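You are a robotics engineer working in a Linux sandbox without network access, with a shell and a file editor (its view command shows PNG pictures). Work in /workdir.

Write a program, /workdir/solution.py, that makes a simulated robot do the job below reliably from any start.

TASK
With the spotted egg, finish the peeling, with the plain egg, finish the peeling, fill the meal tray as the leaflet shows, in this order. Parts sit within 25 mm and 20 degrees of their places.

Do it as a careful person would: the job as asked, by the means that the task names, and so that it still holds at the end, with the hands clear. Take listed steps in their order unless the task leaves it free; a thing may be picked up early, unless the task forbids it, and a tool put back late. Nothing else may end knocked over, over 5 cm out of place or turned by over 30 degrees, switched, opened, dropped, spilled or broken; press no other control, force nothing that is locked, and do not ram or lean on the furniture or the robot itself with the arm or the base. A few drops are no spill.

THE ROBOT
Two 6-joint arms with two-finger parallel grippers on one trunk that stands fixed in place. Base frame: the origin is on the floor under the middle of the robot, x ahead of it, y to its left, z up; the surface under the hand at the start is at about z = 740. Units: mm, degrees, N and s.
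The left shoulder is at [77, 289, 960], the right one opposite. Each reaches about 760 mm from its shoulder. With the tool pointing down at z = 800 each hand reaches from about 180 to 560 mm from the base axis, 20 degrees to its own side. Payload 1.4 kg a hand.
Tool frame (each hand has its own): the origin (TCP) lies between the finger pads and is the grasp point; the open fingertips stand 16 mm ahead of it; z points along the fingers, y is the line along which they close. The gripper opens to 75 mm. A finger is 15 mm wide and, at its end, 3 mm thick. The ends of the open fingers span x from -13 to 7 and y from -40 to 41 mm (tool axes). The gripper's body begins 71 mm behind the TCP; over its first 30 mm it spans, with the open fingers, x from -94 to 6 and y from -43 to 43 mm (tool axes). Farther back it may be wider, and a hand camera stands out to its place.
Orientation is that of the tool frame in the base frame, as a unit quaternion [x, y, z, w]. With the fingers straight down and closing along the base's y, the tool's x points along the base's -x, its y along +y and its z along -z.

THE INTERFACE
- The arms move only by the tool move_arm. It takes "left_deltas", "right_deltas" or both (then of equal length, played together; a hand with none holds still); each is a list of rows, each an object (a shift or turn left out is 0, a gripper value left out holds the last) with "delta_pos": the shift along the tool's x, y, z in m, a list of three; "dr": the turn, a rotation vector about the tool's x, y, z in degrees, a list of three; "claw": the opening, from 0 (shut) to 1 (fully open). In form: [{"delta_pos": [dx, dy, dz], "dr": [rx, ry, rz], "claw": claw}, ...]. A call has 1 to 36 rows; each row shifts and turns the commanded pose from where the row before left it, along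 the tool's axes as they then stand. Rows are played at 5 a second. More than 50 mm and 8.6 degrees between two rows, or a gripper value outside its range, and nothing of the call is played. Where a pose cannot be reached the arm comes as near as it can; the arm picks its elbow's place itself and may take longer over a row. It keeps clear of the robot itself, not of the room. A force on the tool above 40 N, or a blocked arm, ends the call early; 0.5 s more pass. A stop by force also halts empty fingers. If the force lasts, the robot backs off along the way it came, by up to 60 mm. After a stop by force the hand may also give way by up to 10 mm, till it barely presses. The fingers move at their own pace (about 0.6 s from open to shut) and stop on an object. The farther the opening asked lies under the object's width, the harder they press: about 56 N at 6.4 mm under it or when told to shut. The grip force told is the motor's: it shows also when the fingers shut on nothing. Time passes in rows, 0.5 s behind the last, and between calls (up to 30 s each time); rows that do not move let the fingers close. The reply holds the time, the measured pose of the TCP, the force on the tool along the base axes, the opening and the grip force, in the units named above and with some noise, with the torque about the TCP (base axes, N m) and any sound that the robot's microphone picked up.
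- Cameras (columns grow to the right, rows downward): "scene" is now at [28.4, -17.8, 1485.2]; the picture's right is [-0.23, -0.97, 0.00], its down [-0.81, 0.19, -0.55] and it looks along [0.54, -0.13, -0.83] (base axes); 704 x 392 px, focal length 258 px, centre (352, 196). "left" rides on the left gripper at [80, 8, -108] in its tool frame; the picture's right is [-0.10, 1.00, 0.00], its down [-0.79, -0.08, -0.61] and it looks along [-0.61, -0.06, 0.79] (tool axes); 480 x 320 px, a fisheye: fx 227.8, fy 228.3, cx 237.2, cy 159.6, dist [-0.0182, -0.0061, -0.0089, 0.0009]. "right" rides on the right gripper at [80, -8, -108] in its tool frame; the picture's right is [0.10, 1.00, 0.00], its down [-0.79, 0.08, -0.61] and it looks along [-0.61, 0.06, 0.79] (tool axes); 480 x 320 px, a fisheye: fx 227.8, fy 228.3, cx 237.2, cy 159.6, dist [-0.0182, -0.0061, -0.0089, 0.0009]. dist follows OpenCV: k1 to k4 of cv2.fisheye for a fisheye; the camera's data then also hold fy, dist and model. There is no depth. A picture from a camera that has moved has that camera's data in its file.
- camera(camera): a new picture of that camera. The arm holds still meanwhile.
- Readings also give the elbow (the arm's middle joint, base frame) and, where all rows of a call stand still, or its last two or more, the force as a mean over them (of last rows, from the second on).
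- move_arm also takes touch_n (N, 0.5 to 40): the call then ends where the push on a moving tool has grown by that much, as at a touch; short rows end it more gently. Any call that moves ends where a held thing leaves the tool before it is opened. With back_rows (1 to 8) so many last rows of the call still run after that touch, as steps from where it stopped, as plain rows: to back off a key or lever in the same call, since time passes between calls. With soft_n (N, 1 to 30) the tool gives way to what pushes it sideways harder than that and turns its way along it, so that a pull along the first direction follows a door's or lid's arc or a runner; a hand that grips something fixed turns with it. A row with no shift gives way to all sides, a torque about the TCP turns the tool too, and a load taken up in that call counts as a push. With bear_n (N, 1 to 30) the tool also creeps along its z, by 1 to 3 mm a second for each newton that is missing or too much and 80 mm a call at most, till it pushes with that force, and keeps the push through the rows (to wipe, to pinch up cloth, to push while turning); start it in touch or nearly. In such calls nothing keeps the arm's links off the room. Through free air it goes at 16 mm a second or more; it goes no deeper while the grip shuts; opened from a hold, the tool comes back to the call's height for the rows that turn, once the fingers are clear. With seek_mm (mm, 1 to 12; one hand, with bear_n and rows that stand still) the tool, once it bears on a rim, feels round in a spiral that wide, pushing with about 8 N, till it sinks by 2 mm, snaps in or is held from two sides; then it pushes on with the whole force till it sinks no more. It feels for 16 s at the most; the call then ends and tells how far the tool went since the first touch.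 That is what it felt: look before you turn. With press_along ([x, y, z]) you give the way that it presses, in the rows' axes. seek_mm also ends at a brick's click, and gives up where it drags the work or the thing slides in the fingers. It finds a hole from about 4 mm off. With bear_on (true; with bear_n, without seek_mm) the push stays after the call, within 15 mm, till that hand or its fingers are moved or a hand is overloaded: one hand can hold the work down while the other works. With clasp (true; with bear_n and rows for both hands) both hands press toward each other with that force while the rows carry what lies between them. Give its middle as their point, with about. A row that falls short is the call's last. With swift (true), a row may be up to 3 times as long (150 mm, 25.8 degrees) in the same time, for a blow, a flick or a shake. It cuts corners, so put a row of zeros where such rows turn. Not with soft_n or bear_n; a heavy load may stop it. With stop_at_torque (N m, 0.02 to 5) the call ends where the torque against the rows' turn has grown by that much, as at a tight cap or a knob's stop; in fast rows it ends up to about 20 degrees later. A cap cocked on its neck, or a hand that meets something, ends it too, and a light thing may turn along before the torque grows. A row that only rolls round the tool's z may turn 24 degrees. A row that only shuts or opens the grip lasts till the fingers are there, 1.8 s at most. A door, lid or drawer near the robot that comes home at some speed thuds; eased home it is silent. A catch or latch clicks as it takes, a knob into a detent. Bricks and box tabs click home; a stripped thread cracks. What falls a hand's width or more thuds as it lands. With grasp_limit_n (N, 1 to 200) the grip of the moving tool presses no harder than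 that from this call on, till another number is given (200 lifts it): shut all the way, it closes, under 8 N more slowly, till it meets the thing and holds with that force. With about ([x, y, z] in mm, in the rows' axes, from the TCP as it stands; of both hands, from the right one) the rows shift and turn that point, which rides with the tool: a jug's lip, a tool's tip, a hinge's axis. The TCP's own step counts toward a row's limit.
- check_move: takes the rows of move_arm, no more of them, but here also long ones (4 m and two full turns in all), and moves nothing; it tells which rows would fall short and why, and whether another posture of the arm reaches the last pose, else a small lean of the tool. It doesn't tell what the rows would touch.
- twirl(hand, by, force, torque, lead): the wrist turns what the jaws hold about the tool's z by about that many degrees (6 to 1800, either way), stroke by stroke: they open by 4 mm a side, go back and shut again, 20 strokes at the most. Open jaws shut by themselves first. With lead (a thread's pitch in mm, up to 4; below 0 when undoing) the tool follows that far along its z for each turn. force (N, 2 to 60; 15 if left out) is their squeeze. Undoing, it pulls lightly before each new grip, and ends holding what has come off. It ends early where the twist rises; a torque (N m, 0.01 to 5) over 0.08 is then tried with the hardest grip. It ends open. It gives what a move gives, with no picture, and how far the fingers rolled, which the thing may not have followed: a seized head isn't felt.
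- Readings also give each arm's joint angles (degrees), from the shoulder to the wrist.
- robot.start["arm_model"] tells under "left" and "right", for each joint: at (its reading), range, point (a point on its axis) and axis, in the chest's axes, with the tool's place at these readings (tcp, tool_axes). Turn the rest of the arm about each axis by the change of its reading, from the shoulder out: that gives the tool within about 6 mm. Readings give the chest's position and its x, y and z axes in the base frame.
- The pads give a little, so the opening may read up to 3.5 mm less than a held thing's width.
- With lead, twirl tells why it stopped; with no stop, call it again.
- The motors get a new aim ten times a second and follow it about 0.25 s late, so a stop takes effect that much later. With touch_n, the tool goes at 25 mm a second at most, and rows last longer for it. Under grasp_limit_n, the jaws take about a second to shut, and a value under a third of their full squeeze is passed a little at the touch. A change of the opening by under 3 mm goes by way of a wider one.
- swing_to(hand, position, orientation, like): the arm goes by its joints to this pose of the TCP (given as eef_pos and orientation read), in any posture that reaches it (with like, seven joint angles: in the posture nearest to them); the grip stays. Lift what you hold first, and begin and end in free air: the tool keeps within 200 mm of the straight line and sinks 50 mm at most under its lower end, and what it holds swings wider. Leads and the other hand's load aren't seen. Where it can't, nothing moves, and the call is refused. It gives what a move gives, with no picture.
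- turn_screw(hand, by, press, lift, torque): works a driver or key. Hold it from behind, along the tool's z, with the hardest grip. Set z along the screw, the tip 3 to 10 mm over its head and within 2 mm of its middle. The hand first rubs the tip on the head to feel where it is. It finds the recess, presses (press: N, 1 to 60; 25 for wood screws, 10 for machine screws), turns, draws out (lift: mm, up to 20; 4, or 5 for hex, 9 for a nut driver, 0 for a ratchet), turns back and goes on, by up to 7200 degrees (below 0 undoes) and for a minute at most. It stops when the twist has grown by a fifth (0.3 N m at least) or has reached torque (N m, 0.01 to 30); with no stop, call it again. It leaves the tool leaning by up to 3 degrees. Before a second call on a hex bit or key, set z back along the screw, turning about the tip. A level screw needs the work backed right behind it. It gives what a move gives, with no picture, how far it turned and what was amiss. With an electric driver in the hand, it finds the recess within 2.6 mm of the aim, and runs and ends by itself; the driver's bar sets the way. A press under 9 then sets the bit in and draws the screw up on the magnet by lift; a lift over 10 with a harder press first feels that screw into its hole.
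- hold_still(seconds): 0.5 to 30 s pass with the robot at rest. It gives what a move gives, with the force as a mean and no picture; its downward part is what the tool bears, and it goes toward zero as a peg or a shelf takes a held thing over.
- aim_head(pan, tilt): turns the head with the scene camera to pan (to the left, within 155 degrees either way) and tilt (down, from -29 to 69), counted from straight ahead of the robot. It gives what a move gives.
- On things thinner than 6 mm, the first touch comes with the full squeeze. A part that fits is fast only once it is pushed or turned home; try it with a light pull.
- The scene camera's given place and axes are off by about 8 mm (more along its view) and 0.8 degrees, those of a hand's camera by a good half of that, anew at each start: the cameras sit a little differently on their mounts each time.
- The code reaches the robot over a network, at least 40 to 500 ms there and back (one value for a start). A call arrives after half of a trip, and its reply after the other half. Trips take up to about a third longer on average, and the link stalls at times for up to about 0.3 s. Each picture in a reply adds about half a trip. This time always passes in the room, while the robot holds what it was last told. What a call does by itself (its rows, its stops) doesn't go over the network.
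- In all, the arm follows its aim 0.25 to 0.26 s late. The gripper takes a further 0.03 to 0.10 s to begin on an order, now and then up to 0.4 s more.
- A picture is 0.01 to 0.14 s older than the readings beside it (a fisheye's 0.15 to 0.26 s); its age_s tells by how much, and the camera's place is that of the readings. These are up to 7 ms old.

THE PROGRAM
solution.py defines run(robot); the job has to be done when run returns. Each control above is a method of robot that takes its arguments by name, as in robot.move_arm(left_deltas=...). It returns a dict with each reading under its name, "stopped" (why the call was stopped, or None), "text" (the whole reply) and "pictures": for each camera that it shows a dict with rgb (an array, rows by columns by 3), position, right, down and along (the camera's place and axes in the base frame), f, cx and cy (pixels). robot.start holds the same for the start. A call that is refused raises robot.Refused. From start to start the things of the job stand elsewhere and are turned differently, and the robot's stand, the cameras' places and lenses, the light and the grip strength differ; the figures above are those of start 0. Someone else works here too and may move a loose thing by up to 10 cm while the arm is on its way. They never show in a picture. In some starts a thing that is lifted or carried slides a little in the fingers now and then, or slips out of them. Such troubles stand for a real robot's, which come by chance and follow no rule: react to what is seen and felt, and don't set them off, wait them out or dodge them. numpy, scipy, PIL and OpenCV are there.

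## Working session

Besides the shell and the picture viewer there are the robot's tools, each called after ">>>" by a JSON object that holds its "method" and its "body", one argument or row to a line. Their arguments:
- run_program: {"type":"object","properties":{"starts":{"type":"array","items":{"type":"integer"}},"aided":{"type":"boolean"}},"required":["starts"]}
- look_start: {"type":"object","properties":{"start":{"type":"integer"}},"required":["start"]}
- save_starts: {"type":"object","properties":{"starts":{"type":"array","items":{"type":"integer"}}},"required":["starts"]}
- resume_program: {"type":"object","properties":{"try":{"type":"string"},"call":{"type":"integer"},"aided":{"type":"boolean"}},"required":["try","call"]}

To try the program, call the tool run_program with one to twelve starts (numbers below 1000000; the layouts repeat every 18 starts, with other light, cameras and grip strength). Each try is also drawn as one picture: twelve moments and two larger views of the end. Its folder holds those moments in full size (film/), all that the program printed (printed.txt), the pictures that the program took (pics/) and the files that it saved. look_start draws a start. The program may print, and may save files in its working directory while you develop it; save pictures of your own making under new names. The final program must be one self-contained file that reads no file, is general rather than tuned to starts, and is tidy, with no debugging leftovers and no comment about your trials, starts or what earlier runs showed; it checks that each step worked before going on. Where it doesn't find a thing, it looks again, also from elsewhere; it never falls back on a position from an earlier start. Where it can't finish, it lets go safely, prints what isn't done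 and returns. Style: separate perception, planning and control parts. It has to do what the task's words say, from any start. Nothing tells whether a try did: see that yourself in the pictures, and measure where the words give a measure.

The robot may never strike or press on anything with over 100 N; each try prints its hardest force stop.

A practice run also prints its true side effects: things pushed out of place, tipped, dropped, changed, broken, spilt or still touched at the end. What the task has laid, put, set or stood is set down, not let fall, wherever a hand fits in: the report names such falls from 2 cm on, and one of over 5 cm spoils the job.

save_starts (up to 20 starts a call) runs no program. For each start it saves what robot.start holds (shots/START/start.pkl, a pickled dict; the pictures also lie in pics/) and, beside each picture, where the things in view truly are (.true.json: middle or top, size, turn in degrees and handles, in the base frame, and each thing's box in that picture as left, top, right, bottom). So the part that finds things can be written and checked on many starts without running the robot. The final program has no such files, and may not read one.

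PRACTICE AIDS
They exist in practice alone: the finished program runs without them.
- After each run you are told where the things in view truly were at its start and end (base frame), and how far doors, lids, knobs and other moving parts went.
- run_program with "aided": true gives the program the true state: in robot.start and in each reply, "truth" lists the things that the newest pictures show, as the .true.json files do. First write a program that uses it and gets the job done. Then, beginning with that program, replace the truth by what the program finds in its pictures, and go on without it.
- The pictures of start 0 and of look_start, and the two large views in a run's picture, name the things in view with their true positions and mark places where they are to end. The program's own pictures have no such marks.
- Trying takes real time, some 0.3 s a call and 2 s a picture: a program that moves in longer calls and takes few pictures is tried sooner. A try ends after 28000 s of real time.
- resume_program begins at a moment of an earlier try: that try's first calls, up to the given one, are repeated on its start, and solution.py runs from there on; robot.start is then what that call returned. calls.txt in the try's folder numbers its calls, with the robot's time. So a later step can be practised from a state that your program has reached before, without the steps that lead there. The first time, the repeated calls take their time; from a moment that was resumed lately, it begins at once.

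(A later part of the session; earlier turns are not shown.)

```bash
cd /workdir; cat src/c_planning.py | sed -n 1,420p
```

```text
# ======================================================================
# Planning
# ======================================================================

HOVER = 55.0            # how far the hand waits and looks above a grasp or a place
RELEASE_GAP = 2.0       # room that each finger needs to let go
SLACK = 2.5             # how much less room will do for a move that is under way
PINCHED = 100.0         # a move that costs this much is too tight to begin, though one that is under way goes on
PLATFORM_EDGE, PLATFORM_TOP = 180.0, 900.0


# ---------------------------------------------------------------- clearance

def hand_model():
    """Points on the hand (tool frame): x, y, z, how it moves with the half opening, room it needs."""
    sections = ((16, (-6, 0, 6), 3, 0), (10, (-9, 7), 4.5, 0), (4, (-13, -3, 7), 6, 0), (-3, (-18, 7), 8, 0),
                (-11, (-24, -8, 7), 10, 1), (-30, (-48, -20, 7), 17, 2), (-52, (-92, -64, -36, -14, 7), 27, 4))
    fingers = [(x, side * y, z, side, room) for z, xs, thickness, room in sections
               for x in xs for y in (0, thickness) for side in (1, -1)]
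    body = [(x, y, z, 0, 5) for x in (-94, -60, -27, 6) for y in (-43, 0, 43) for z in (-60, -100)]
    camera_and_wrist = [(90, 0, -121, 0, 28), (45, 0, -110, 0, 22), (-44, 0, -166, 0, 60)]
    return np.array(fingers + body + camera_and_wrist, float)


HAND = hand_model()
FINGERTIPS = HAND[HAND[:, 2] >= 10]


def hand_points(model, tools, openings):
    return transform(tools, model[:, :3] + np.multiply.outer(np.divide(openings, 2), model[:, 3])[..., None] * Y)


def distance_to_things(things, points):
    """Distance to the nearest of the things. A food makes way for a light push, so reaching into one counts for less."""
    distance = np.full(points.shape[:-1], 99.0)
    for thing in things:
        radius = np.hypot(*thing.kind.half[:2])
        near = (abs(points - at(thing.pose)) < np.array([radius, radius, thing.kind.half[2]]) + 75).all(-1)
        gap = thing.distance(points[near])
        distance[near] = np.minimum(distance[near], gap if thing.kind in HOLLOWS else gap - gap.clip(-6, 0) * 5 / 6)
    return distance


def distance_to_room(table, points, top=True):
    """Distance to the robot's platform, the leaflet and the table top."""
    distance = np.maximum(points[..., 0] - PLATFORM_EDGE, points[..., 2] - PLATFORM_TOP)
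    if top:
        distance = np.minimum(distance, points[..., 2] - TABLE_Z)
    if table.leaflet is not None:
        local = transform(inverse(table.leaflet @ turn(Y, LEAFLET_LEAN)), points)
        outside = np.maximum(np.maximum(-local[..., 0], abs(local[..., 1]) - LEAFLET_WIDTH / 2), local[..., 2] - LEAFLET_LENGTH)
        distance = np.minimum(distance, outside - 8)
    return distance


def others(table, thing):
    return [other for other in table.things if other is not thing]


def hand_clearance(table, things, tools, openings, model=HAND):
    points = hand_points(model, tools, openings)
    return (np.minimum(distance_to_things(things, points), distance_to_room(table, points)) - model[:, 4]).min(-1)


def ring_round(kind, height):
    """Points round a food (its own frame) at a height above its underside."""
    inset = kind.edge - np.sqrt(kind.edge ** 2 - max(kind.edge - height, 0) ** 2)
    ring = rounded_rectangle(*(2 * (kind.half[:2] - inset)), kind.corner - inset, height - kind.half[2])
    return along_loop(ring, 11.0)[0]


def side_room(table, thing, poses):
    """Room beside a food that lies at each of these poses."""
    ring = np.vstack([ring_round(thing.kind, height) for height in (8, thing.kind.half[2] + 2)])
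    points = transform(levelled(poses), ring)
    things = others(table, thing)
    room = distance_to_things([other for other in things if other.kind not in HOLLOWS], points)
    for vessel in (other for other in things if other.kind in HOLLOWS):
        room = np.minimum(room, vessel.distance(points, floor=False))
    return room.min(-1)


def lifted(tools, height=HOVER):
    return shift(height * Z) @ tools


def raised(tools, height=HOVER):
    """The poses higher up in the plane of the fingers, in which the open hand comes and goes."""
    closing = tools[..., :3, 1]
    up = Z - closing * closing[..., 2:]
    return shift(height * up / up[..., 2:].clip(0.3)) @ tools


def shortfall(value, plenty, least, slack=0.0):
    """A cost that is 0 from `plenty` on and grows to 1 at `least`. Below that it is pinched for a `slack`, then endless."""
    cost = ramp(value, plenty, least) ** 2 + (value < least) * PINCHED * (1 + least - value)
    return np.where(value < least - slack, np.inf, cost)


def nearness(tools, pose):
    """1 for tool poses that lie over or under a pose and are turned like it, falling to 0 for others."""
    return ramp(norm((at(tools) - at(pose))[..., :2]), 80, 10) * ramp(angle_between(tools, pose), 40, 0)


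def habit_cost(arm, tools):
    """Cost for leaving the pose that the arm has, and for going back to one where it met a setback."""
    return 1.5 * (1 - nearness(tools, arm.pose)) + sum(2.5 * nearness(tools, pose) for pose in arm.shunned)


def posture_cost(arm, tools):
    """Cost of working at these poses: for slanting, and for coming near the end of the arm's reach."""
    lean, tilt = np.degrees(np.arcsin(tools[..., 2, :2].clip(-1, 1))).T * [[-1], [1]]
    margin = arm.reach_margin(tools, lifted, raised)
    return ((lean - 5) / 35) ** 2 + (tilt / 25) ** 2 + 3 * shortfall(margin, 18, 2, 1.5) + habit_cost(arm, tools)


def crowding_cost(table, thing, tools, widths, gaps, least):
    """Cost for the want of room when the hand comes down to these poses with its fingers
    `gaps` away from a thing, and closes on it."""
    around = others(table, thing)
    room = np.minimum(hand_clearance(table, around, tools, widths + 2 * gaps),
                      hand_clearance(table, around, tools, widths + gaps / 2, FINGERTIPS))
    free = room >= least - SLACK
    for height in (12, 30):
        room[free] = np.minimum(room[free], hand_clearance(table, around, raised(tools[free], height), (widths + 2 * gaps)[free]))
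    return 4 * shortfall(room, 7, least, SLACK)


# ---------------------------------------------------------------- grasps

@dataclass
class Grasps:
    """Ways of gripping one thing; each field has one entry for each way."""
    tool: np.ndarray
    width: np.ndarray
    gap: np.ndarray
    cost: np.ndarray

    def __getitem__(self, which):
        return Grasps(*(field[which] for field in vars(self).values()))

    def __add__(self, other):
        return Grasps(*map(np.concatenate, zip(vars(self).values(), vars(other).values())))


def width_along(kind, directions):
    """What the fingers must span to close on a food along these directions (its own frame)."""
    if kind in (EGG, TANGERINE):
        return norm(directions * kind.size)
    dx, dy, dz = abs(directions).T
    if kind is TUB:
        return kind.size[1] + 10 * dz
    square = np.hypot(dy, dz)
    return (kind.size[1] + 13 * dx) / square + (kind is TEMPEH) * kind.size[2] * dz


def either_way(*values):
    return sorted({0, *values, *np.negative(values)})


def tools_at(thing, closing, lean, tilt, overlap, offset=0.0, height=0.0):
    """Tool poses whose fingertips reach `overlap` past a point of a thing, and the widths that they span.
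    The point lies `offset` along the thing and `height` above its middle."""
    frame = levelled(thing.pose)
    tools = (frame @ shift(np.outer(offset, X) + np.outer(height, Z)) @ tool_attitude(closing, lean, tilt)
             @ shift(np.outer(overlap - FINGERTIP, Z) + np.outer(np.clip(overlap / 5, 0, 3), X)))
    return tools, width_along(thing.kind, (inverse(frame) @ tools)[:, :3, 1])


def with_gaps(tools, widths, costs):
    """Grasps with a generous and with a tight gap between the open fingers and the thing."""
    gaps = np.minimum(9, (FULL_OPENING - 2 - widths) / 2)
    grasps = Grasps(tools, widths, gaps, costs) + Grasps(tools, widths, np.minimum(gaps, 4.5), costs + 1)
    return grasps[grasps.gap > 4]


def grasps_for(thing, far=False):
    """Candidate grasps for carrying a food. Those for a `far` one reach farther, and will do for a short way."""
    kind = thing.kind
    closings = np.arange(0, 360, 15) if kind.period in (0, 360) else [90, 270]
    leans = np.r_[np.arange(-31, 48, 6), 50, 53] if not far else np.r_[np.arange(-31, 42, 6), np.arange(44, 54, 1.5)]
    tilts = either_way(*{TEMPEH: (), TUB: (10, 20) if far else ()}.get(kind, (10, 20, 28)))
    heights = kind.half[2] - np.array([6.5, 4]) if kind in (TEMPEH, TUB) else [0]
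    offsets = either_way(*{ROLL: (12, 24, 34, 42), TEMPEH: (10, 20)}.get(kind, ()))
    offsets = [offset for offset in offsets if far or abs(offset) < 0.21 * kind.size[0]]
    closing, lean, tilt, overlap, offset, height = combinations(closings, leans, tilts, [10, 6], offsets, heights)
    tools, widths = tools_at(thing, closing, lean, tilt, overlap, offset, height)
    lengthwise = abs(dot(tools[:, :3, 1], thing.pose[:3, 0])) * (kind.period > 0)
    grasps = with_gaps(tools, widths, 40 * lengthwise ** 2 * (1 - lengthwise ** 2) + (offset / 22) ** 2
                       + ((10 - overlap) / 6) ** 2 + (height - heights[0]) / 3)
    return grasps + scoops_for(thing) if far and kind is ROLL else grasps


def scoops_for(roll):
    """Grasps of a far roll with the hand on its side, and the lower finger just above the floor."""
    closing, lean, tilt, offset = combinations(np.add.outer([90, 270], either_way(10)).ravel(), np.arange(-37, 44, 5),
                                               np.outer([-1, 1], [37, 42, 47, 52, 56]).ravel(), either_way(12, 24, 34))
    tools, widths = tools_at(roll, closing, lean, tilt, np.ones(len(lean)), offset, np.zeros(len(lean)))
    gaps = np.full(len(lean), 5.0)
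    lowest = hand_points(FINGERTIPS, tools, widths + 2 * gaps)[..., 2].min(-1)
    tools = shift(np.outer(at(roll.pose)[2] - ROLL.half[2] + 1.5 - lowest, Z)) @ tools
    return Grasps(tools, widths, gaps, (offset / 18) ** 2 + (wrap(closing, 90) / 8) ** 2)


def is_scoop(tool):
    return abs(tool[2, 1]) > 0.55


def gripped(thing, tool):
    """The pose of a thing in the tool's frame, once the closing fingers have squared and centred it."""
    skew = wrap(yaw_of(tool @ turn(Z, 90)) - 90 - yaw_of(thing.pose), 180) * (thing.kind.period == 180)
    hold = inverse(nudged(tool, np.r_[0, 0, 0, -skew * Z])) @ thing.pose
    return shift(-at(hold) * Y) @ hold


def is_close(A, B, looks):
    """Whether what a hand sees from one pose still holds at another; after some looks, less will do."""
    return norm(at(A) - at(B)) < 18 + 6 * looks and angle_between(A, B) < 14 + 3 * looks


def feasible_grasps(table, arm, thing, grasps, batch=250):
    """Those grasps that the arm can take, with their whole cost, in batches from the cheapest on."""
    fingertips = hand_points(np.array([[0, 4, FINGERTIP, 1], [0, -4, FINGERTIP, -1]]), grasps.tool, grasps.width)
    costs = grasps.cost + posture_cost(arm, grasps.tool) + litter_at(table, fingertips, 16).sum(-1) / 50
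    grasps = replace(grasps, cost=costs)[np.argsort(costs)[:np.isfinite(costs).sum()]]
    for first in range(0, len(grasps.cost), batch):
        some = grasps[first:first + batch]
        least = some.cost[0]
        some.cost = some.cost + crowding_cost(table, thing, some.tool, some.width, some.gap, 1.0)
        clear = hand_clearance(table, [thing], some.tool, some.width + 2 * some.gap) > 0
        yield least, some[np.isfinite(some.cost) & clear]


# ---------------------------------------------------------------- places

@dataclass
class Places:
    """Poses in which a thing may be laid down, and what each costs."""
    pose: np.ndarray
    cost: np.ndarray
    play: float = RELEASE_GAP   # room that the hand needs there on each side


def with_slants(kind, poses, costs, fine=False):
    """Places at these level poses, with the slants at which a kind may be let go; if `fine`, with more of them."""
    rolls = {EGG: np.arange(-180, 180, 12), ROLL: either_way(8, 15), TANGERINE: either_way(12), TEMPEH: either_way(7)}
    pitches = {EGG: either_way(9), TANGERINE: either_way(12)}.get(kind, either_way(4, 8) if fine else [0])
    which, roll, pitch = combinations(np.flatnonzero(np.isfinite(costs)), rolls.get(kind, [0]), pitches)
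    per_roll, per_pitch = {EGG: (0, 1 / 9), TANGERINE: (1 / 12, 1 / 9), ROLL: (1 / 12, 1 / 4)}.get(kind, (1 / 6, 1 / 4))
    return Places(poses[which] @ turn(Y, pitch) @ turn(X, roll), costs[which] + (per_roll * roll) ** 2 + (per_pitch * pitch) ** 2)


def places_near(table, thing, target, hand, fine=False):
    """The target and those poses near it that will do as well; unless `fine`, only a few of them."""
    kind = thing.kind
    yaws = np.arange(0, 360, 15) if not kind.period else np.add.outer(np.arange(0, 360, kind.period), either_way(4, 8)).ravel()
    inward = np.outer([6, 12], unit((arm_base(hand) - at(target)) * [1, 1, 0]))
    moves = np.vstack([inward, transform(attitude(target), np.stack(combinations(*[either_way(2.5, 5, 8)] * 2, [0]), -1))])
    move, yaw = combinations(np.arange(len(moves)), yaws)
    poses = shift(moves[move]) @ target @ turn(Z, yaw)
    twins = [replace(food, pose=meal_place(table, food)) for food in others(table, thing) if food.kind is kind]
    left_for_twin = distance_to_things(twins, transform(poses, ring_round(kind, kind.half[2]))).min(-1)
    costs = ((norm(moves[move]) / 9) ** 2 + (wrap(yaw, kind.period or 15) / (4 if kind is EGG else 7)) ** 2
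             + 3 * shortfall(side_room(table, thing, poses), 4, -1, SLACK) + 4 * ramp(left_for_twin, 10, 0) ** 2)
    aside = costs.reshape(len(moves), -1)[len(inward):]
    aside[aside.argsort(0).argsort(0) >= (25 if fine else 1)] = np.inf
    return with_slants(kind, poses, costs, fine)


def meal_place(table, thing):
    """Where the leaflet puts a food."""
    x, y, yaw = next(row[2:] for row in MEAL if row[0] == thing.name)
    pose = table.tray.pose @ level([x, y, 0], yaw)
    return level(table.at_rest(thing.kind, at(pose)), yaw_of(pose))


def is_served(table, food, distance, angle):
    """Whether a food lies in its compartment, and within a distance and an angle of the leaflet's place."""
    if food.pose is None or table.tray.pose is None:
        return False
    place = meal_place(table, food)
    turned = wrap(yaw_of(food.pose) - yaw_of(place), 180) * (food.kind.period > 0)
    foot = transform(inverse(table.tray.pose) @ levelled(food.pose), ring_round(food.kind, 8))
    inside = hollow_distance(TRAY, foot, False).max() < (9 if food.kind is TUB else 5)
    return inside and norm(at(food.pose) - at(place)) < distance and abs(turned) < angle


def release_opening(table, thing, tool, width):
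    """How wide the fingers may open to let go without pushing what stands beside them."""
    openings = np.minimum(width + 2 * np.arange(RELEASE_GAP, 8), FULL_OPENING)
    room = hand_clearance(table, others(table, thing), np.stack([tool] * len(openings)), openings)
    return openings[room >= min(1.5, room[0] - 0.3)].max()


@dataclass
class Move:
    """A way for one arm to grip a thing and to lay it down."""
    arm: object
    grasp: Grasps
    place: np.ndarray       # the tool's pose when the thing is down
    cost: float


def best_place(table, arm, thing, grasps, places, bound=np.inf):
    """The cheapest move with one of these grasps to one of these places, if it costs less than `bound`."""
    move = None
    for some in np.array_split(np.argsort(grasps.cost), 1 + len(grasps.cost) * len(places.cost) // 30000):
        grasp, place = combinations(some, np.arange(len(places.cost)))
        holds = inverse(thing.pose) @ grasps.tool
        cost = grasps.cost[grasp] + places.cost[place]
        worthwhile = (cost < bound) & (dot(places.pose[place, 2, :3], holds[grasp, :3, 2]) < -0.45)
        grasp, place, cost = grasp[worthwhile], place[worthwhile], cost[worthwhile]
        tools = places.pose[place] @ holds[grasp]
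        cost = cost + posture_cost(arm, tools)
        for batch in np.array_split(np.argsort(cost), 1 + len(cost) // 300):
            batch = batch[cost[batch] < bound]
            if not len(batch):
                break
            total = cost[batch] + crowding_cost(table, thing, tools[batch], grasps.width[grasp[batch]], places.play, -1.0)
            if total.min() < bound:
                best = batch[total.argmin()]
                move, bound = Move(arm, grasps[grasp[best]], tools[best], total.min()), total.min() - 0.2
    return move


def plan_move(table, arm, thing, grasps, places, bound=np.inf):
    """The cheapest move of a thing from where it lies to one of the places, or None."""
    move = None
    for least, some in feasible_grasps(table, arm, thing, grasps):
        if not len(places.cost) or least + places.cost.min() >= bound:
            break
        move = best_place(table, arm, thing, some, places, bound) or move
        bound = bound if move is None else move.cost - 0.3
    return move


def cheapest(arms, plan):
    """The cheapest of the moves that plan(arm, bound) gives, or None."""
    best = None
    for arm in arms:
        best = plan(arm, PINCHED if best is None else best.cost) or best
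    return best


def free_places(table, thing, positions, yaws, cost_of, most=120):
    """The cheapest level poses among these at which a food can lie by itself outside the tray, and their costs."""
    positions = np.array([table.at_rest(thing.kind, position) for position in positions.reshape(-1, 3)
                          if not table.tray.covers(position) and (thing.kind is EGG or not table.dish.covers(position))])
    which, yaw = combinations(np.arange(len(positions)), yaws)
    poses = level(positions[which], yaw)
    around = distance_to_room(table, transform(poses, ring_round(thing.kind, 8)), top=False).min(-1)
    on_bare_table = at(poses)[:, 2] < TABLE_Z + thing.kind.half[2] + 1
    cost = 3 * shortfall(np.minimum(side_room(table, thing, poses), around), 35, 4) + 3 * thing.peeled * on_bare_table
    poses, cost = poses[np.isfinite(cost)], cost[np.isfinite(cost)]
    cost = cost + cost_of(poses)
    keep = np.argsort(cost)[:min(most, np.isfinite(cost).sum())]
    return poses[keep], cost[keep]


def relay_places(table, arms, thing, target):
    """Free places at which one of the arms could grip a thing in the way that its target calls for."""
    grasps = grasps_for(thing)
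    lowest = (hand_points(HAND, grasps.tool, grasps.width + 18)[..., 2] - HAND[:, 4]).min(-1)
    grasps = grasps[lowest > at(thing.pose)[2] - thing.kind.half[2] + 1.5]
    last = cheapest(arms, lambda arm, bound: best_place(
        table, arm, thing, grasps, places_near(table, thing, target, arm.hand), bound))
    if last is None:
        return None
    hold = inverse(levelled(thing.pose)) @ last.grasp.tool

    def cost_of(poses):
        cost = posture_cost(last.arm, poses @ hold) + norm(at(poses) - at(thing.pose)) / 150
        cost[norm((at(poses) - arm_base(last.arm.hand))[:, :2]) > 520] += 3
        some = np.argsort(cost)[:1500]
        crowding = np.full(len(cost), np.inf)
        crowding[some] = crowding_cost(table, thing, poses[some] @ hold, np.full(len(some), last.grasp.width), 9.0, 1.0)
        return cost + crowding

    positions = ground_grid(np.array([470.0, -60, 0]), (190, 450), 35)
    return with_slants(thing.kind, *free_places(table, thing, positions, yaw_of(thing.pose) + np.arange(0, 360, 20), cost_of))


def spare_places(table, thing):
    """Free places within easy reach, not far from a held thing."""
    def cost_of(poses):
        return norm(at(poses) - at(thing.pose)) / 110 + 4 * ramp(strain(thing.kind, poses), 500, 650)

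    yaws = yaw_of(thing.pose) + np.arange(-60, 61, 20)
    return with_slants(thing.kind, *free_places(table, thing, ground_grid(at(thing.pose), 308, 28), yaws, cost_of, 400), True)


# ---------------------------------------------------------------- far things

def strain(kind, poses):
    """How hard a thing is to reach: its distance from the handier arm, and more if a long one lies crosswise."""
    def for_hand(hand):
        across = np.sin(np.radians(yaw_of(poses) - azimuth(hand, at(poses)))) ** 2
        return norm((at(poses) - arm_base(hand))[..., :2]) + 120 * across * (kind.period == 180)

    return np.minimum(*map(for_hand, SIDE))


def distance_out(thing):
    """How far a thing lies from the nearer arm."""
    return min(norm((at(thing.pose) - arm_base(hand))[:2]) for hand in SIDE)


def is_behind_wall(table, thing):
    """Whether a thing lies just behind the tray or the dish, so that the fingers would find no room if it came nearer."""
    return any(gap_to(vessel, at(thing.pose)) < 100 and at(vessel.pose)[0] < at(thing.pose)[0] and not vessel.covers(at(thing.pose))
               for vessel in (table.tray, table.dish))


def nearer_roll_first(table):
    """The rolls are alike, so let the first be the one that is easier to reach; it may lie in the other's way."""
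    rolls = [food for food in table.things if food.kind is ROLL]
    for roll, pose in zip(rolls, sorted((roll.pose for roll in rolls), key=lambda pose: strain(ROLL, pose))):
        roll.pose = pose
```

```bash
cd /workdir; cat src/c_planning.py | sed -n 420,640p; cat dev/scoopwatch.py dev/rollonly.py dev/side.py
```

```text
def nearer_places(table, thing):
    """Free places not far off at which a far thing would be easier to grip."""
    def cost_of(poses):
        gain = strain(thing.kind, thing.pose) - strain(thing.kind, poses)
        return 10 * shortfall(gain, 170, 15) + norm(at(poses) - at(thing.pose)) / 120

    yaws = yaw_of(thing.pose) + np.arange(-80, 81, 20)
    return with_slants(thing.kind, *free_places(table, thing, ground_grid(at(thing.pose), 330, 26), yaws, cost_of, 700))


def pressing_poses(arm, thing):
    """Tool poses that lay the shut fingers flat on top of a thing, and their costs."""
    offset, heading, pitch, roll, past = combinations(
        either_way(*{ROLL: (20, 36), TEMPEH: (18,)}.get(thing.kind, ())), either_way(10, 20),
        np.arange(36, 70, 4), [-90, -75, 75, 90], [30, 24, 18, 12, 6])
    points = transform(thing.pose, np.outer(offset, X)) + (thing.kind.half[2] + 25) * Z
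    yaw = azimuth(arm.hand, points) + heading
    tools = (level(points, yaw) @ shift(np.outer(past, X)) @ tool_attitude(90, pitch) @ turn(Z, roll) @ shift(-FINGERTIP * Z))
    for _ in range(5):
        gaps = thing.distance(hand_points(HAND[HAND[:, 2] > -20], tools, np.zeros(len(tools)))).min(-1)
        tools = shift(-np.outer(gaps, Z)) @ tools
    costs = (3 * shortfall(arm.reach_margin(tools), 8, 1.5) + (heading / 20) ** 2 + (offset / 30) ** 2
             + ((30 - past) / 11) ** 2 + abs(abs(roll) - 90) / 40 + abs(pitch - 52) / 30 + 2 * habit_cost(arm, tools))
    best = np.argsort(costs)[:min(400, np.isfinite(costs).sum())]
    return tools[best], costs[best]


def plan_draw(table, arm, thing, bound=np.inf):
    """The move that presses the fingers on a far thing and draws it nearer, short of the others; or None."""
    def crowding(tools):
        return 4 * shortfall(hand_clearance(table, others(table, thing), lifted(tools, -3), np.zeros(len(tools))), 10, 1)

    tools, costs = pressing_poses(arm, thing)
    if not len(tools):
        return None
    costs, move = costs + crowding(tools), None
    aside, length = combinations(either_way(20, 40, 60, 80), [15, 26, 38, 50])
    strokes = shift(-length[:, None] * turn(Z, azimuth(arm.hand, at(thing.pose)) + aside)[:, :3, 0])
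    gains = strain(thing.kind, thing.pose) - strain(thing.kind, strokes @ thing.pose)
    least_room = min(2, side_room(table, thing, thing.pose[None])[0] - 0.2)
    worth = 8 * shortfall(gains, 50, 2) + 4 * shortfall(side_room(table, thing, strokes @ thing.pose), 25, least_room)
    for k in np.argsort(worth):
        if worth[k] + costs.min() >= bound:
            break
        total = worth[k] + costs + crowding(strokes[k] @ tools)
        if total.min() < bound:
            tool, bound = tools[total.argmin()], total.min()
            move = Move(arm, Grasps(tool, 0.0, 0.0, bound), strokes[k] @ tool, bound)
    return move


# ---------------------------------------------------------------- peeling

# A piece of shell comes off when something has slid some way over it: the pads do that on the
# flanks, and the floor of the dish on the underside and the blunt end.

RUB_FROM, RUB_TO = 3.0, 16.0    # how far the fingertips reach past the egg's middle before and after a rub
SCOUR_SWAY = 9.0                # how far an egg is drawn over the floor to each side


def off_flanks(egg, tools):
    """Angle between the line along which the fingers close and the line through an egg's flanks."""
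    return np.degrees(np.arccos(abs(tools[:, :3, 1] @ egg.pose[:3, 1]).clip(0, 1)))


def plan_rub(table, arm, egg, bound=np.inf):
    """The move whose grasp is the lower end of a stroke down an egg's flanks; or None."""
    closing, lean, tilt = combinations(np.add.outer([90, 270], either_way(8)).ravel(), np.arange(-22, 27, 4), either_way(5))
    tools, widths = tools_at(egg, closing, lean, tilt, np.full(len(lean), RUB_TO - 1))
    costs = (wrap(closing, 90) / 6) ** 2 + (lean / 14) ** 2 + (tilt / 5) ** 2 + shortfall(-off_flanks(egg, tools), -15, -34)
    best = min((some[some.cost.argmin()] for _, some in feasible_grasps(table, arm, egg, with_gaps(tools, widths, costs))
                if len(some.cost)), key=lambda grasp: grasp.cost, default=None)
    return Move(arm, best, best.tool, best.cost) if best is not None and best.cost < bound else None


def side_grasps(egg):
    """Grasps across an egg with the camera over its blunt end; best with the pads on its flanks,
    where they can't catch another piece."""
    closing, lean, tilt, overlap = combinations([90], np.arange(-34, 54, 6), either_way(6, 12, 18, 26), [9, 6])
    tools, widths = tools_at(egg, closing, lean, tilt, overlap)
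    return with_gaps(tools, widths, np.minimum(off_flanks(egg, tools) / 11, 3) ** 2 + (overlap < 9))


def places_in_dish(table, arm, egg, cost_of):
    """The cheapest free level poses for an egg in the dish, and their costs.
    `cost_of` gets the poses and how far each lies beyond the middle of the dish."""
    outward = unit((at(table.dish.pose) - arm_base(arm.hand)) * [1, 1, 0])
    grid = transform(table.dish.pose, ground_grid(np.zeros(3), DISH.half[:2] - 38, 11).reshape(-1, 3))
    yaws = yaw_of(egg.pose) + np.arange(-180, 180, 20)
    return free_places(table, egg, grid, yaws, lambda poses: (
        cost_of(poses, dot(at(poses) - at(table.dish.pose), outward)) + abs(wrap(yaw_of(poses) - yaw_of(egg.pose))) / 90), 150)


def resting_places(table, arm, egg):
    """Clean places on the near side of the dish where an egg lies with its flanks level and with room all round,
    and from which the hand can tip it onto its blunt end."""
    tipping = tool_attitude(90, -28) @ shift(-7 * Z)

    def cost_of(poses, beyond):
        beside = transform(poses, np.array([[42.0, 0, 0], [-42, 0, 0], [0, 36, 0], [0, -36, 0]]))
        room = distance_to_things(others(table, egg), beside + 5 * Z).min(-1)
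        return (litter_at(table, at(poses), 26) / 25 + litter_at(table, beside, 14).sum(-1) / 100
                + 4 * ramp(room, 12, -6) ** 2 + ((beyond + 22) / 22) ** 2 + np.minimum(posture_cost(arm, poses @ tipping), 12))

    poses, costs = places_in_dish(table, arm, egg, cost_of)
    which, roll, pitch = combinations(np.arange(len(costs)), np.arange(-180, 180, 10), either_way(8))
    return Places(poses[which] @ turn(Y, pitch) @ turn(X, roll), costs[which] + (pitch / 7) ** 2
                  + np.minimum((wrap(roll, 180) / 9) ** 2, 9 + abs(wrap(roll, 180)) / 10) + 5 * (abs(roll) > 90))


def scouring_places(table, arm, egg, piece):
    """Clean places on the far side of the dish where an egg would touch the floor with a piece of its shell."""
    def cost_of(poses, beyond):
        return litter_at(table, at(poses), 24) / 40 + 16 * ramp(beyond, 60, -20) ** 2 + norm(at(poses) - at(egg.pose)) / 60

    poses, costs = places_in_dish(table, arm, egg, cost_of)
    roll_now = np.degrees(np.arctan2(egg.pose[2, 1], egg.pose[2, 2]))
    rolls, pitches = (roll_now + np.array(either_way(12)), [-68, -73, -78]) if piece == CAP else (either_way(12, 24), either_way(11, 22))
    which, roll, pitch = combinations(np.arange(len(costs)), rolls, pitches)
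    poses = poses[which] @ turn(Y, pitch) @ turn(X, roll)
    poses[:, 2, 3] += norm(poses[:, 2, :3] * EGG.half) - EGG.half[2]
    off_floor = np.degrees(np.arccos(np.clip(poses[:, 2, :3] @ (X if piece == CAP else Z), -1, 1)))
    costs = costs[which] + 4 * shortfall(-off_floor, -12, -26 if piece == CAP else -31)
    return Places(poses[np.isfinite(costs)], costs[np.isfinite(costs)], SCOUR_SWAY)


# ---------------------------------------------------------------- paths

UPRIGHT = 999   # in place of a pull: the way leads through an upright pose near the arm's base


def parking(hand):
    """A tool pose beside the work, out of the way of the other arm and of the scene camera."""
    return shift([260, 470 * SIDE[hand], 980]) @ tool_attitude(90 + 35 * SIDE[hand])


def viewpoint(arm, thing, bound):
    """The move to a pose from which a hand's camera overlooks a thing; None if the arm has none."""
    heading, lean, distance = combinations(np.arange(-60, 61, 20), [5, 15, 25, 40], [250, 220, 290, 330, 400])
    tools = tool_attitude(azimuth(arm.hand, at(thing.pose)) + 90 + heading, lean)
    tools = shift(at(thing.pose)) @ tools @ shift(-CAMERA_IN_TOOL - np.outer(distance, unit(np.array([-0.35, 0, 0.94]))))
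    costs = (3 * shortfall(arm.reach_margin(tools), 25, 5) + abs(lean - 15) / 20 + 8 * ramp(distance, 250, 410)
             + abs(heading) / 50 + 2 * habit_cost(arm, tools))
    return Move(arm, None, tools[costs.argmin()], costs.min()) if costs.min() < bound else None


def waypoint(hand, tool):
    """A tool pose as azimuth, radius, height, closing direction against the azimuth, tilt and lean."""
    closing, tilt, lean = Rotation.from_matrix((tool @ turn(Y, 180))[:3, :3]).as_euler('ZXY', degrees=True)
    swing, offset = azimuth(hand, at(tool)), at(tool) - arm_base(hand)
    return np.array([swing, norm(offset[:2]), at(tool)[2], wrap(closing - swing), tilt, -lean])


def pose_at(hand, waypoints):
    swing, radius, z, closing, tilt, lean = waypoints.T
    position = np.c_[radius * np.cos(np.radians(swing)), radius * np.sin(np.radians(swing)), z] + arm_base(hand) * [1, 1, 0]
    return shift(position) @ tool_attitude(swing + closing + 90, lean, tilt)


def lookouts(hand):
    """Tool poses from which a hand's camera sees wide stretches of the table."""
    return pose_at(hand, np.array([[swing * SIDE[hand], 370, 965, 0, 0, 8] for swing in (5, -35)], float))


def eased(length):
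    """Shares of a leg for its rows, starting and ending softly; `length` is in full-speed rows."""
    share = np.linspace(0, 1, 2 + int(1.5 * length))[1:]
    return share * share * (3 - 2 * share)


def straight(start, goal, pace):
    """Rows along a straight line, of at most `pace` mm each."""
    step = step_between(start, goal)
    return nudged(start, np.outer(eased(max(norm(step[:3]) / pace, norm(step[3:]) / min(7, pace / 3))), step))


def arc(hand, start, goal, pull, pace):
    """Rows that swing round the arm's base from one waypoint to another, drawn in by `pull` half way."""
    def poses(share):
        return pose_at(hand, start + np.outer(share, goal - start) - np.outer(np.sin(np.pi * share) * pull, np.eye(6)[1]))

    probe = poses(np.linspace(0, 1, 21))
    fastest = max(norm(np.diff(at(probe), axis=0)).max() / pace, angle_between(probe[:-1], probe[1:]).max() / min(7.5, pace / 5))
    return poses(eased(20 * fastest))


def plan_path(table, arm, goal, opening, load=None):
    """Rows from the arm's pose to a goal, over the things between, and no higher than need be.
    `load` is the thing in the hand."""
    things = others(table, load)
    pace, wanted = (45, 22) if load is None else (30, 13)

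    def clearance(tools):
        room = hand_clearance(table, things, tools, np.full(len(tools), opening))
        if load is not None:
            points = np.vstack([ring_round(load.kind, height) for height in (1, 8, load.kind.half[2])])
            points = transform(tools @ inverse(arm.pose) @ levelled(load.pose), points)
            room = np.minimum(room, np.minimum(distance_to_things(things, points), distance_to_room(table, points)).min(-1))
        return room

    first, last = waypoint(arm.hand, arm.pose), waypoint(arm.hand, goal)
    ends = np.stack([arm.pose, goal])
    end_room, spare = clearance(ends), min(0.0, arm.reach_margin(ends).min()) - 0.5
    options = []
    for rise, pull in sorted(zip(*combinations([0, 15, 35, 65, 110, 170], [0, 40, 100, 180, UPRIGHT])), key=lambda o: o[0] + o[1] / 4):
        a, b = (np.r_[end[:2], max(end[2], min(first[2], last[2]) + rise), end[3:]] for end in (first, last))
        upright = np.array([(a[0] + b[0]) / 2, 450, max(a[2], b[2]), 0, 0, 10])
        across = [(a, upright, 0), (upright, b, 0)] if pull == UPRIGHT else [(a, b, pull)]
        rows = np.vstack([arc(arm.hand, *leg, pace) for leg in ((first, a, 0), *across, (b, last, 0))
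                          if norm(leg[1] - leg[0]) > 0.01] or [goal[None]])
        needed = np.min(end_room[:, None] - 2 + 0.15 * norm(at(rows) - at(ends)[:, None]), 0).clip(max=wanted)
        lack = max(0, np.max(needed - clearance(rows))) + 3 * max(0, spare - arm.reach_margin(rows).min())
        if lack == 0:
            return rows
        options.append((lack, len(options), rows))
    return min(options)[2]
def _work(self):
    from PIL import Image
    table = self.table; left, right = self.arms
    self.find_all(); self.examine(table.tray); nearer_roll_first(table); roll = table.foods[3]
    self.overlook(roll); self.park(*self.arms)
    aim = at(roll.pose); eye = aim + 190 * roll.pose[:3, 0] * np.sign(roll.pose[1, 0]) + 25 * Z
    x, y, z, a, l, t = combinations(np.arange(600, 720, 15), np.arange(60, 220, 20), [785, 800, 815], np.arange(-120, -30, 10), [25, 35, 45, 55], np.arange(-45, 46, 15))
    T = shift(np.c_[x, y, z]) @ tool_attitude(90 + a, l, t); T = T[reach_margin('left', T) > 8]
    cam = transform(T, CAMERA_IN_TOOL[None])[:, 0]; d = np.einsum('nij,ni->nj', T[:, :3, :3], unit(aim - cam))
    cost = norm((cam - eye) * [1, .3, 1]) + 200 * norm(d - unit(np.array([-.3, 0, .95]))); T = T[np.argsort(cost)[:600]]
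    T = T[hand_clearance(table, table.things, T, np.full(len(T), 75.)) > 14][0]
    _log('observer', _ang('left', T), transform(T, CAMERA_IN_TOOL[None])[0]); self.travel(left, T); self.arms = [right]
    def snap(tag):
        p = self.robot.camera(camera='left')['pictures']['left']; n = _S['snap'] = _S.get('snap', 0) + 1
        Image.fromarray(np.asarray(p['rgb'])[..., :3]).save('side%02d_%s.png' % (n, tag)); _pickle.dump((p, right.pose, right.opening, roll.pose), open('side%02d.pkl' % n, 'wb'))
    for name in ('come_down', 'rest_on_floor', 'grip'): _wrap(Arm, name, lambda r, t, *a, name=name: snap(name))
    self.persist(lambda: self.bring_nearer(roll), lambda: distance_out(roll) < 640, 4)
    self.arms = [left, right]
Job.work = _work
def _work(self):
    table = self.table
    self.find_all()
    view = self.examine(table.tray)
    table.tray.pose = tray_direction(view, table.tray.pose)
    nearer_roll_first(table)
    for food in table.foods[2:6]:
        if food.kind is ROLL or strain(food.kind, food.pose) > 620: self.serve(food)
Job.work = _work
exec(open('/workdir/dev/off.py').read())
ims=[]
for run in sys.argv[2:]:
  for f in sorted(glob.glob(f'/workdir/runs/{run}/side*.png')):
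    p,tool,op,roll=pickle.load(open(f[:f.rindex('_')].replace('_come','').replace('_rest_on','')+'.pkl','rb')); v=View(p,camera_pose(p))
    if not ims or f.split('/')[-1].startswith('side01'): c=v.project(at(roll)+10*Z); up=unit(v.project(at(roll)+30*Z)-c)
    k=4; M=cv2.getRotationMatrix2D(tuple(map(float,c)),float(np.degrees(np.arctan2(up[0],-up[1]))),k); M[:,2]+=np.array([200,50])-c
    im=cv2.warpAffine(cv2.imread(f),M,(480,300),flags=cv2.INTER_CUBIC); im=((im/255.)**.6*255).astype(np.uint8)
    cv2.putText(im,run[-2:]+' '+f.split('/')[-1][4:-4]+' %.1f'%op,(3,14),0,.5,(0,255,255),1); ims.append(im)
sheet(ims,int(sys.argv[1]))
```

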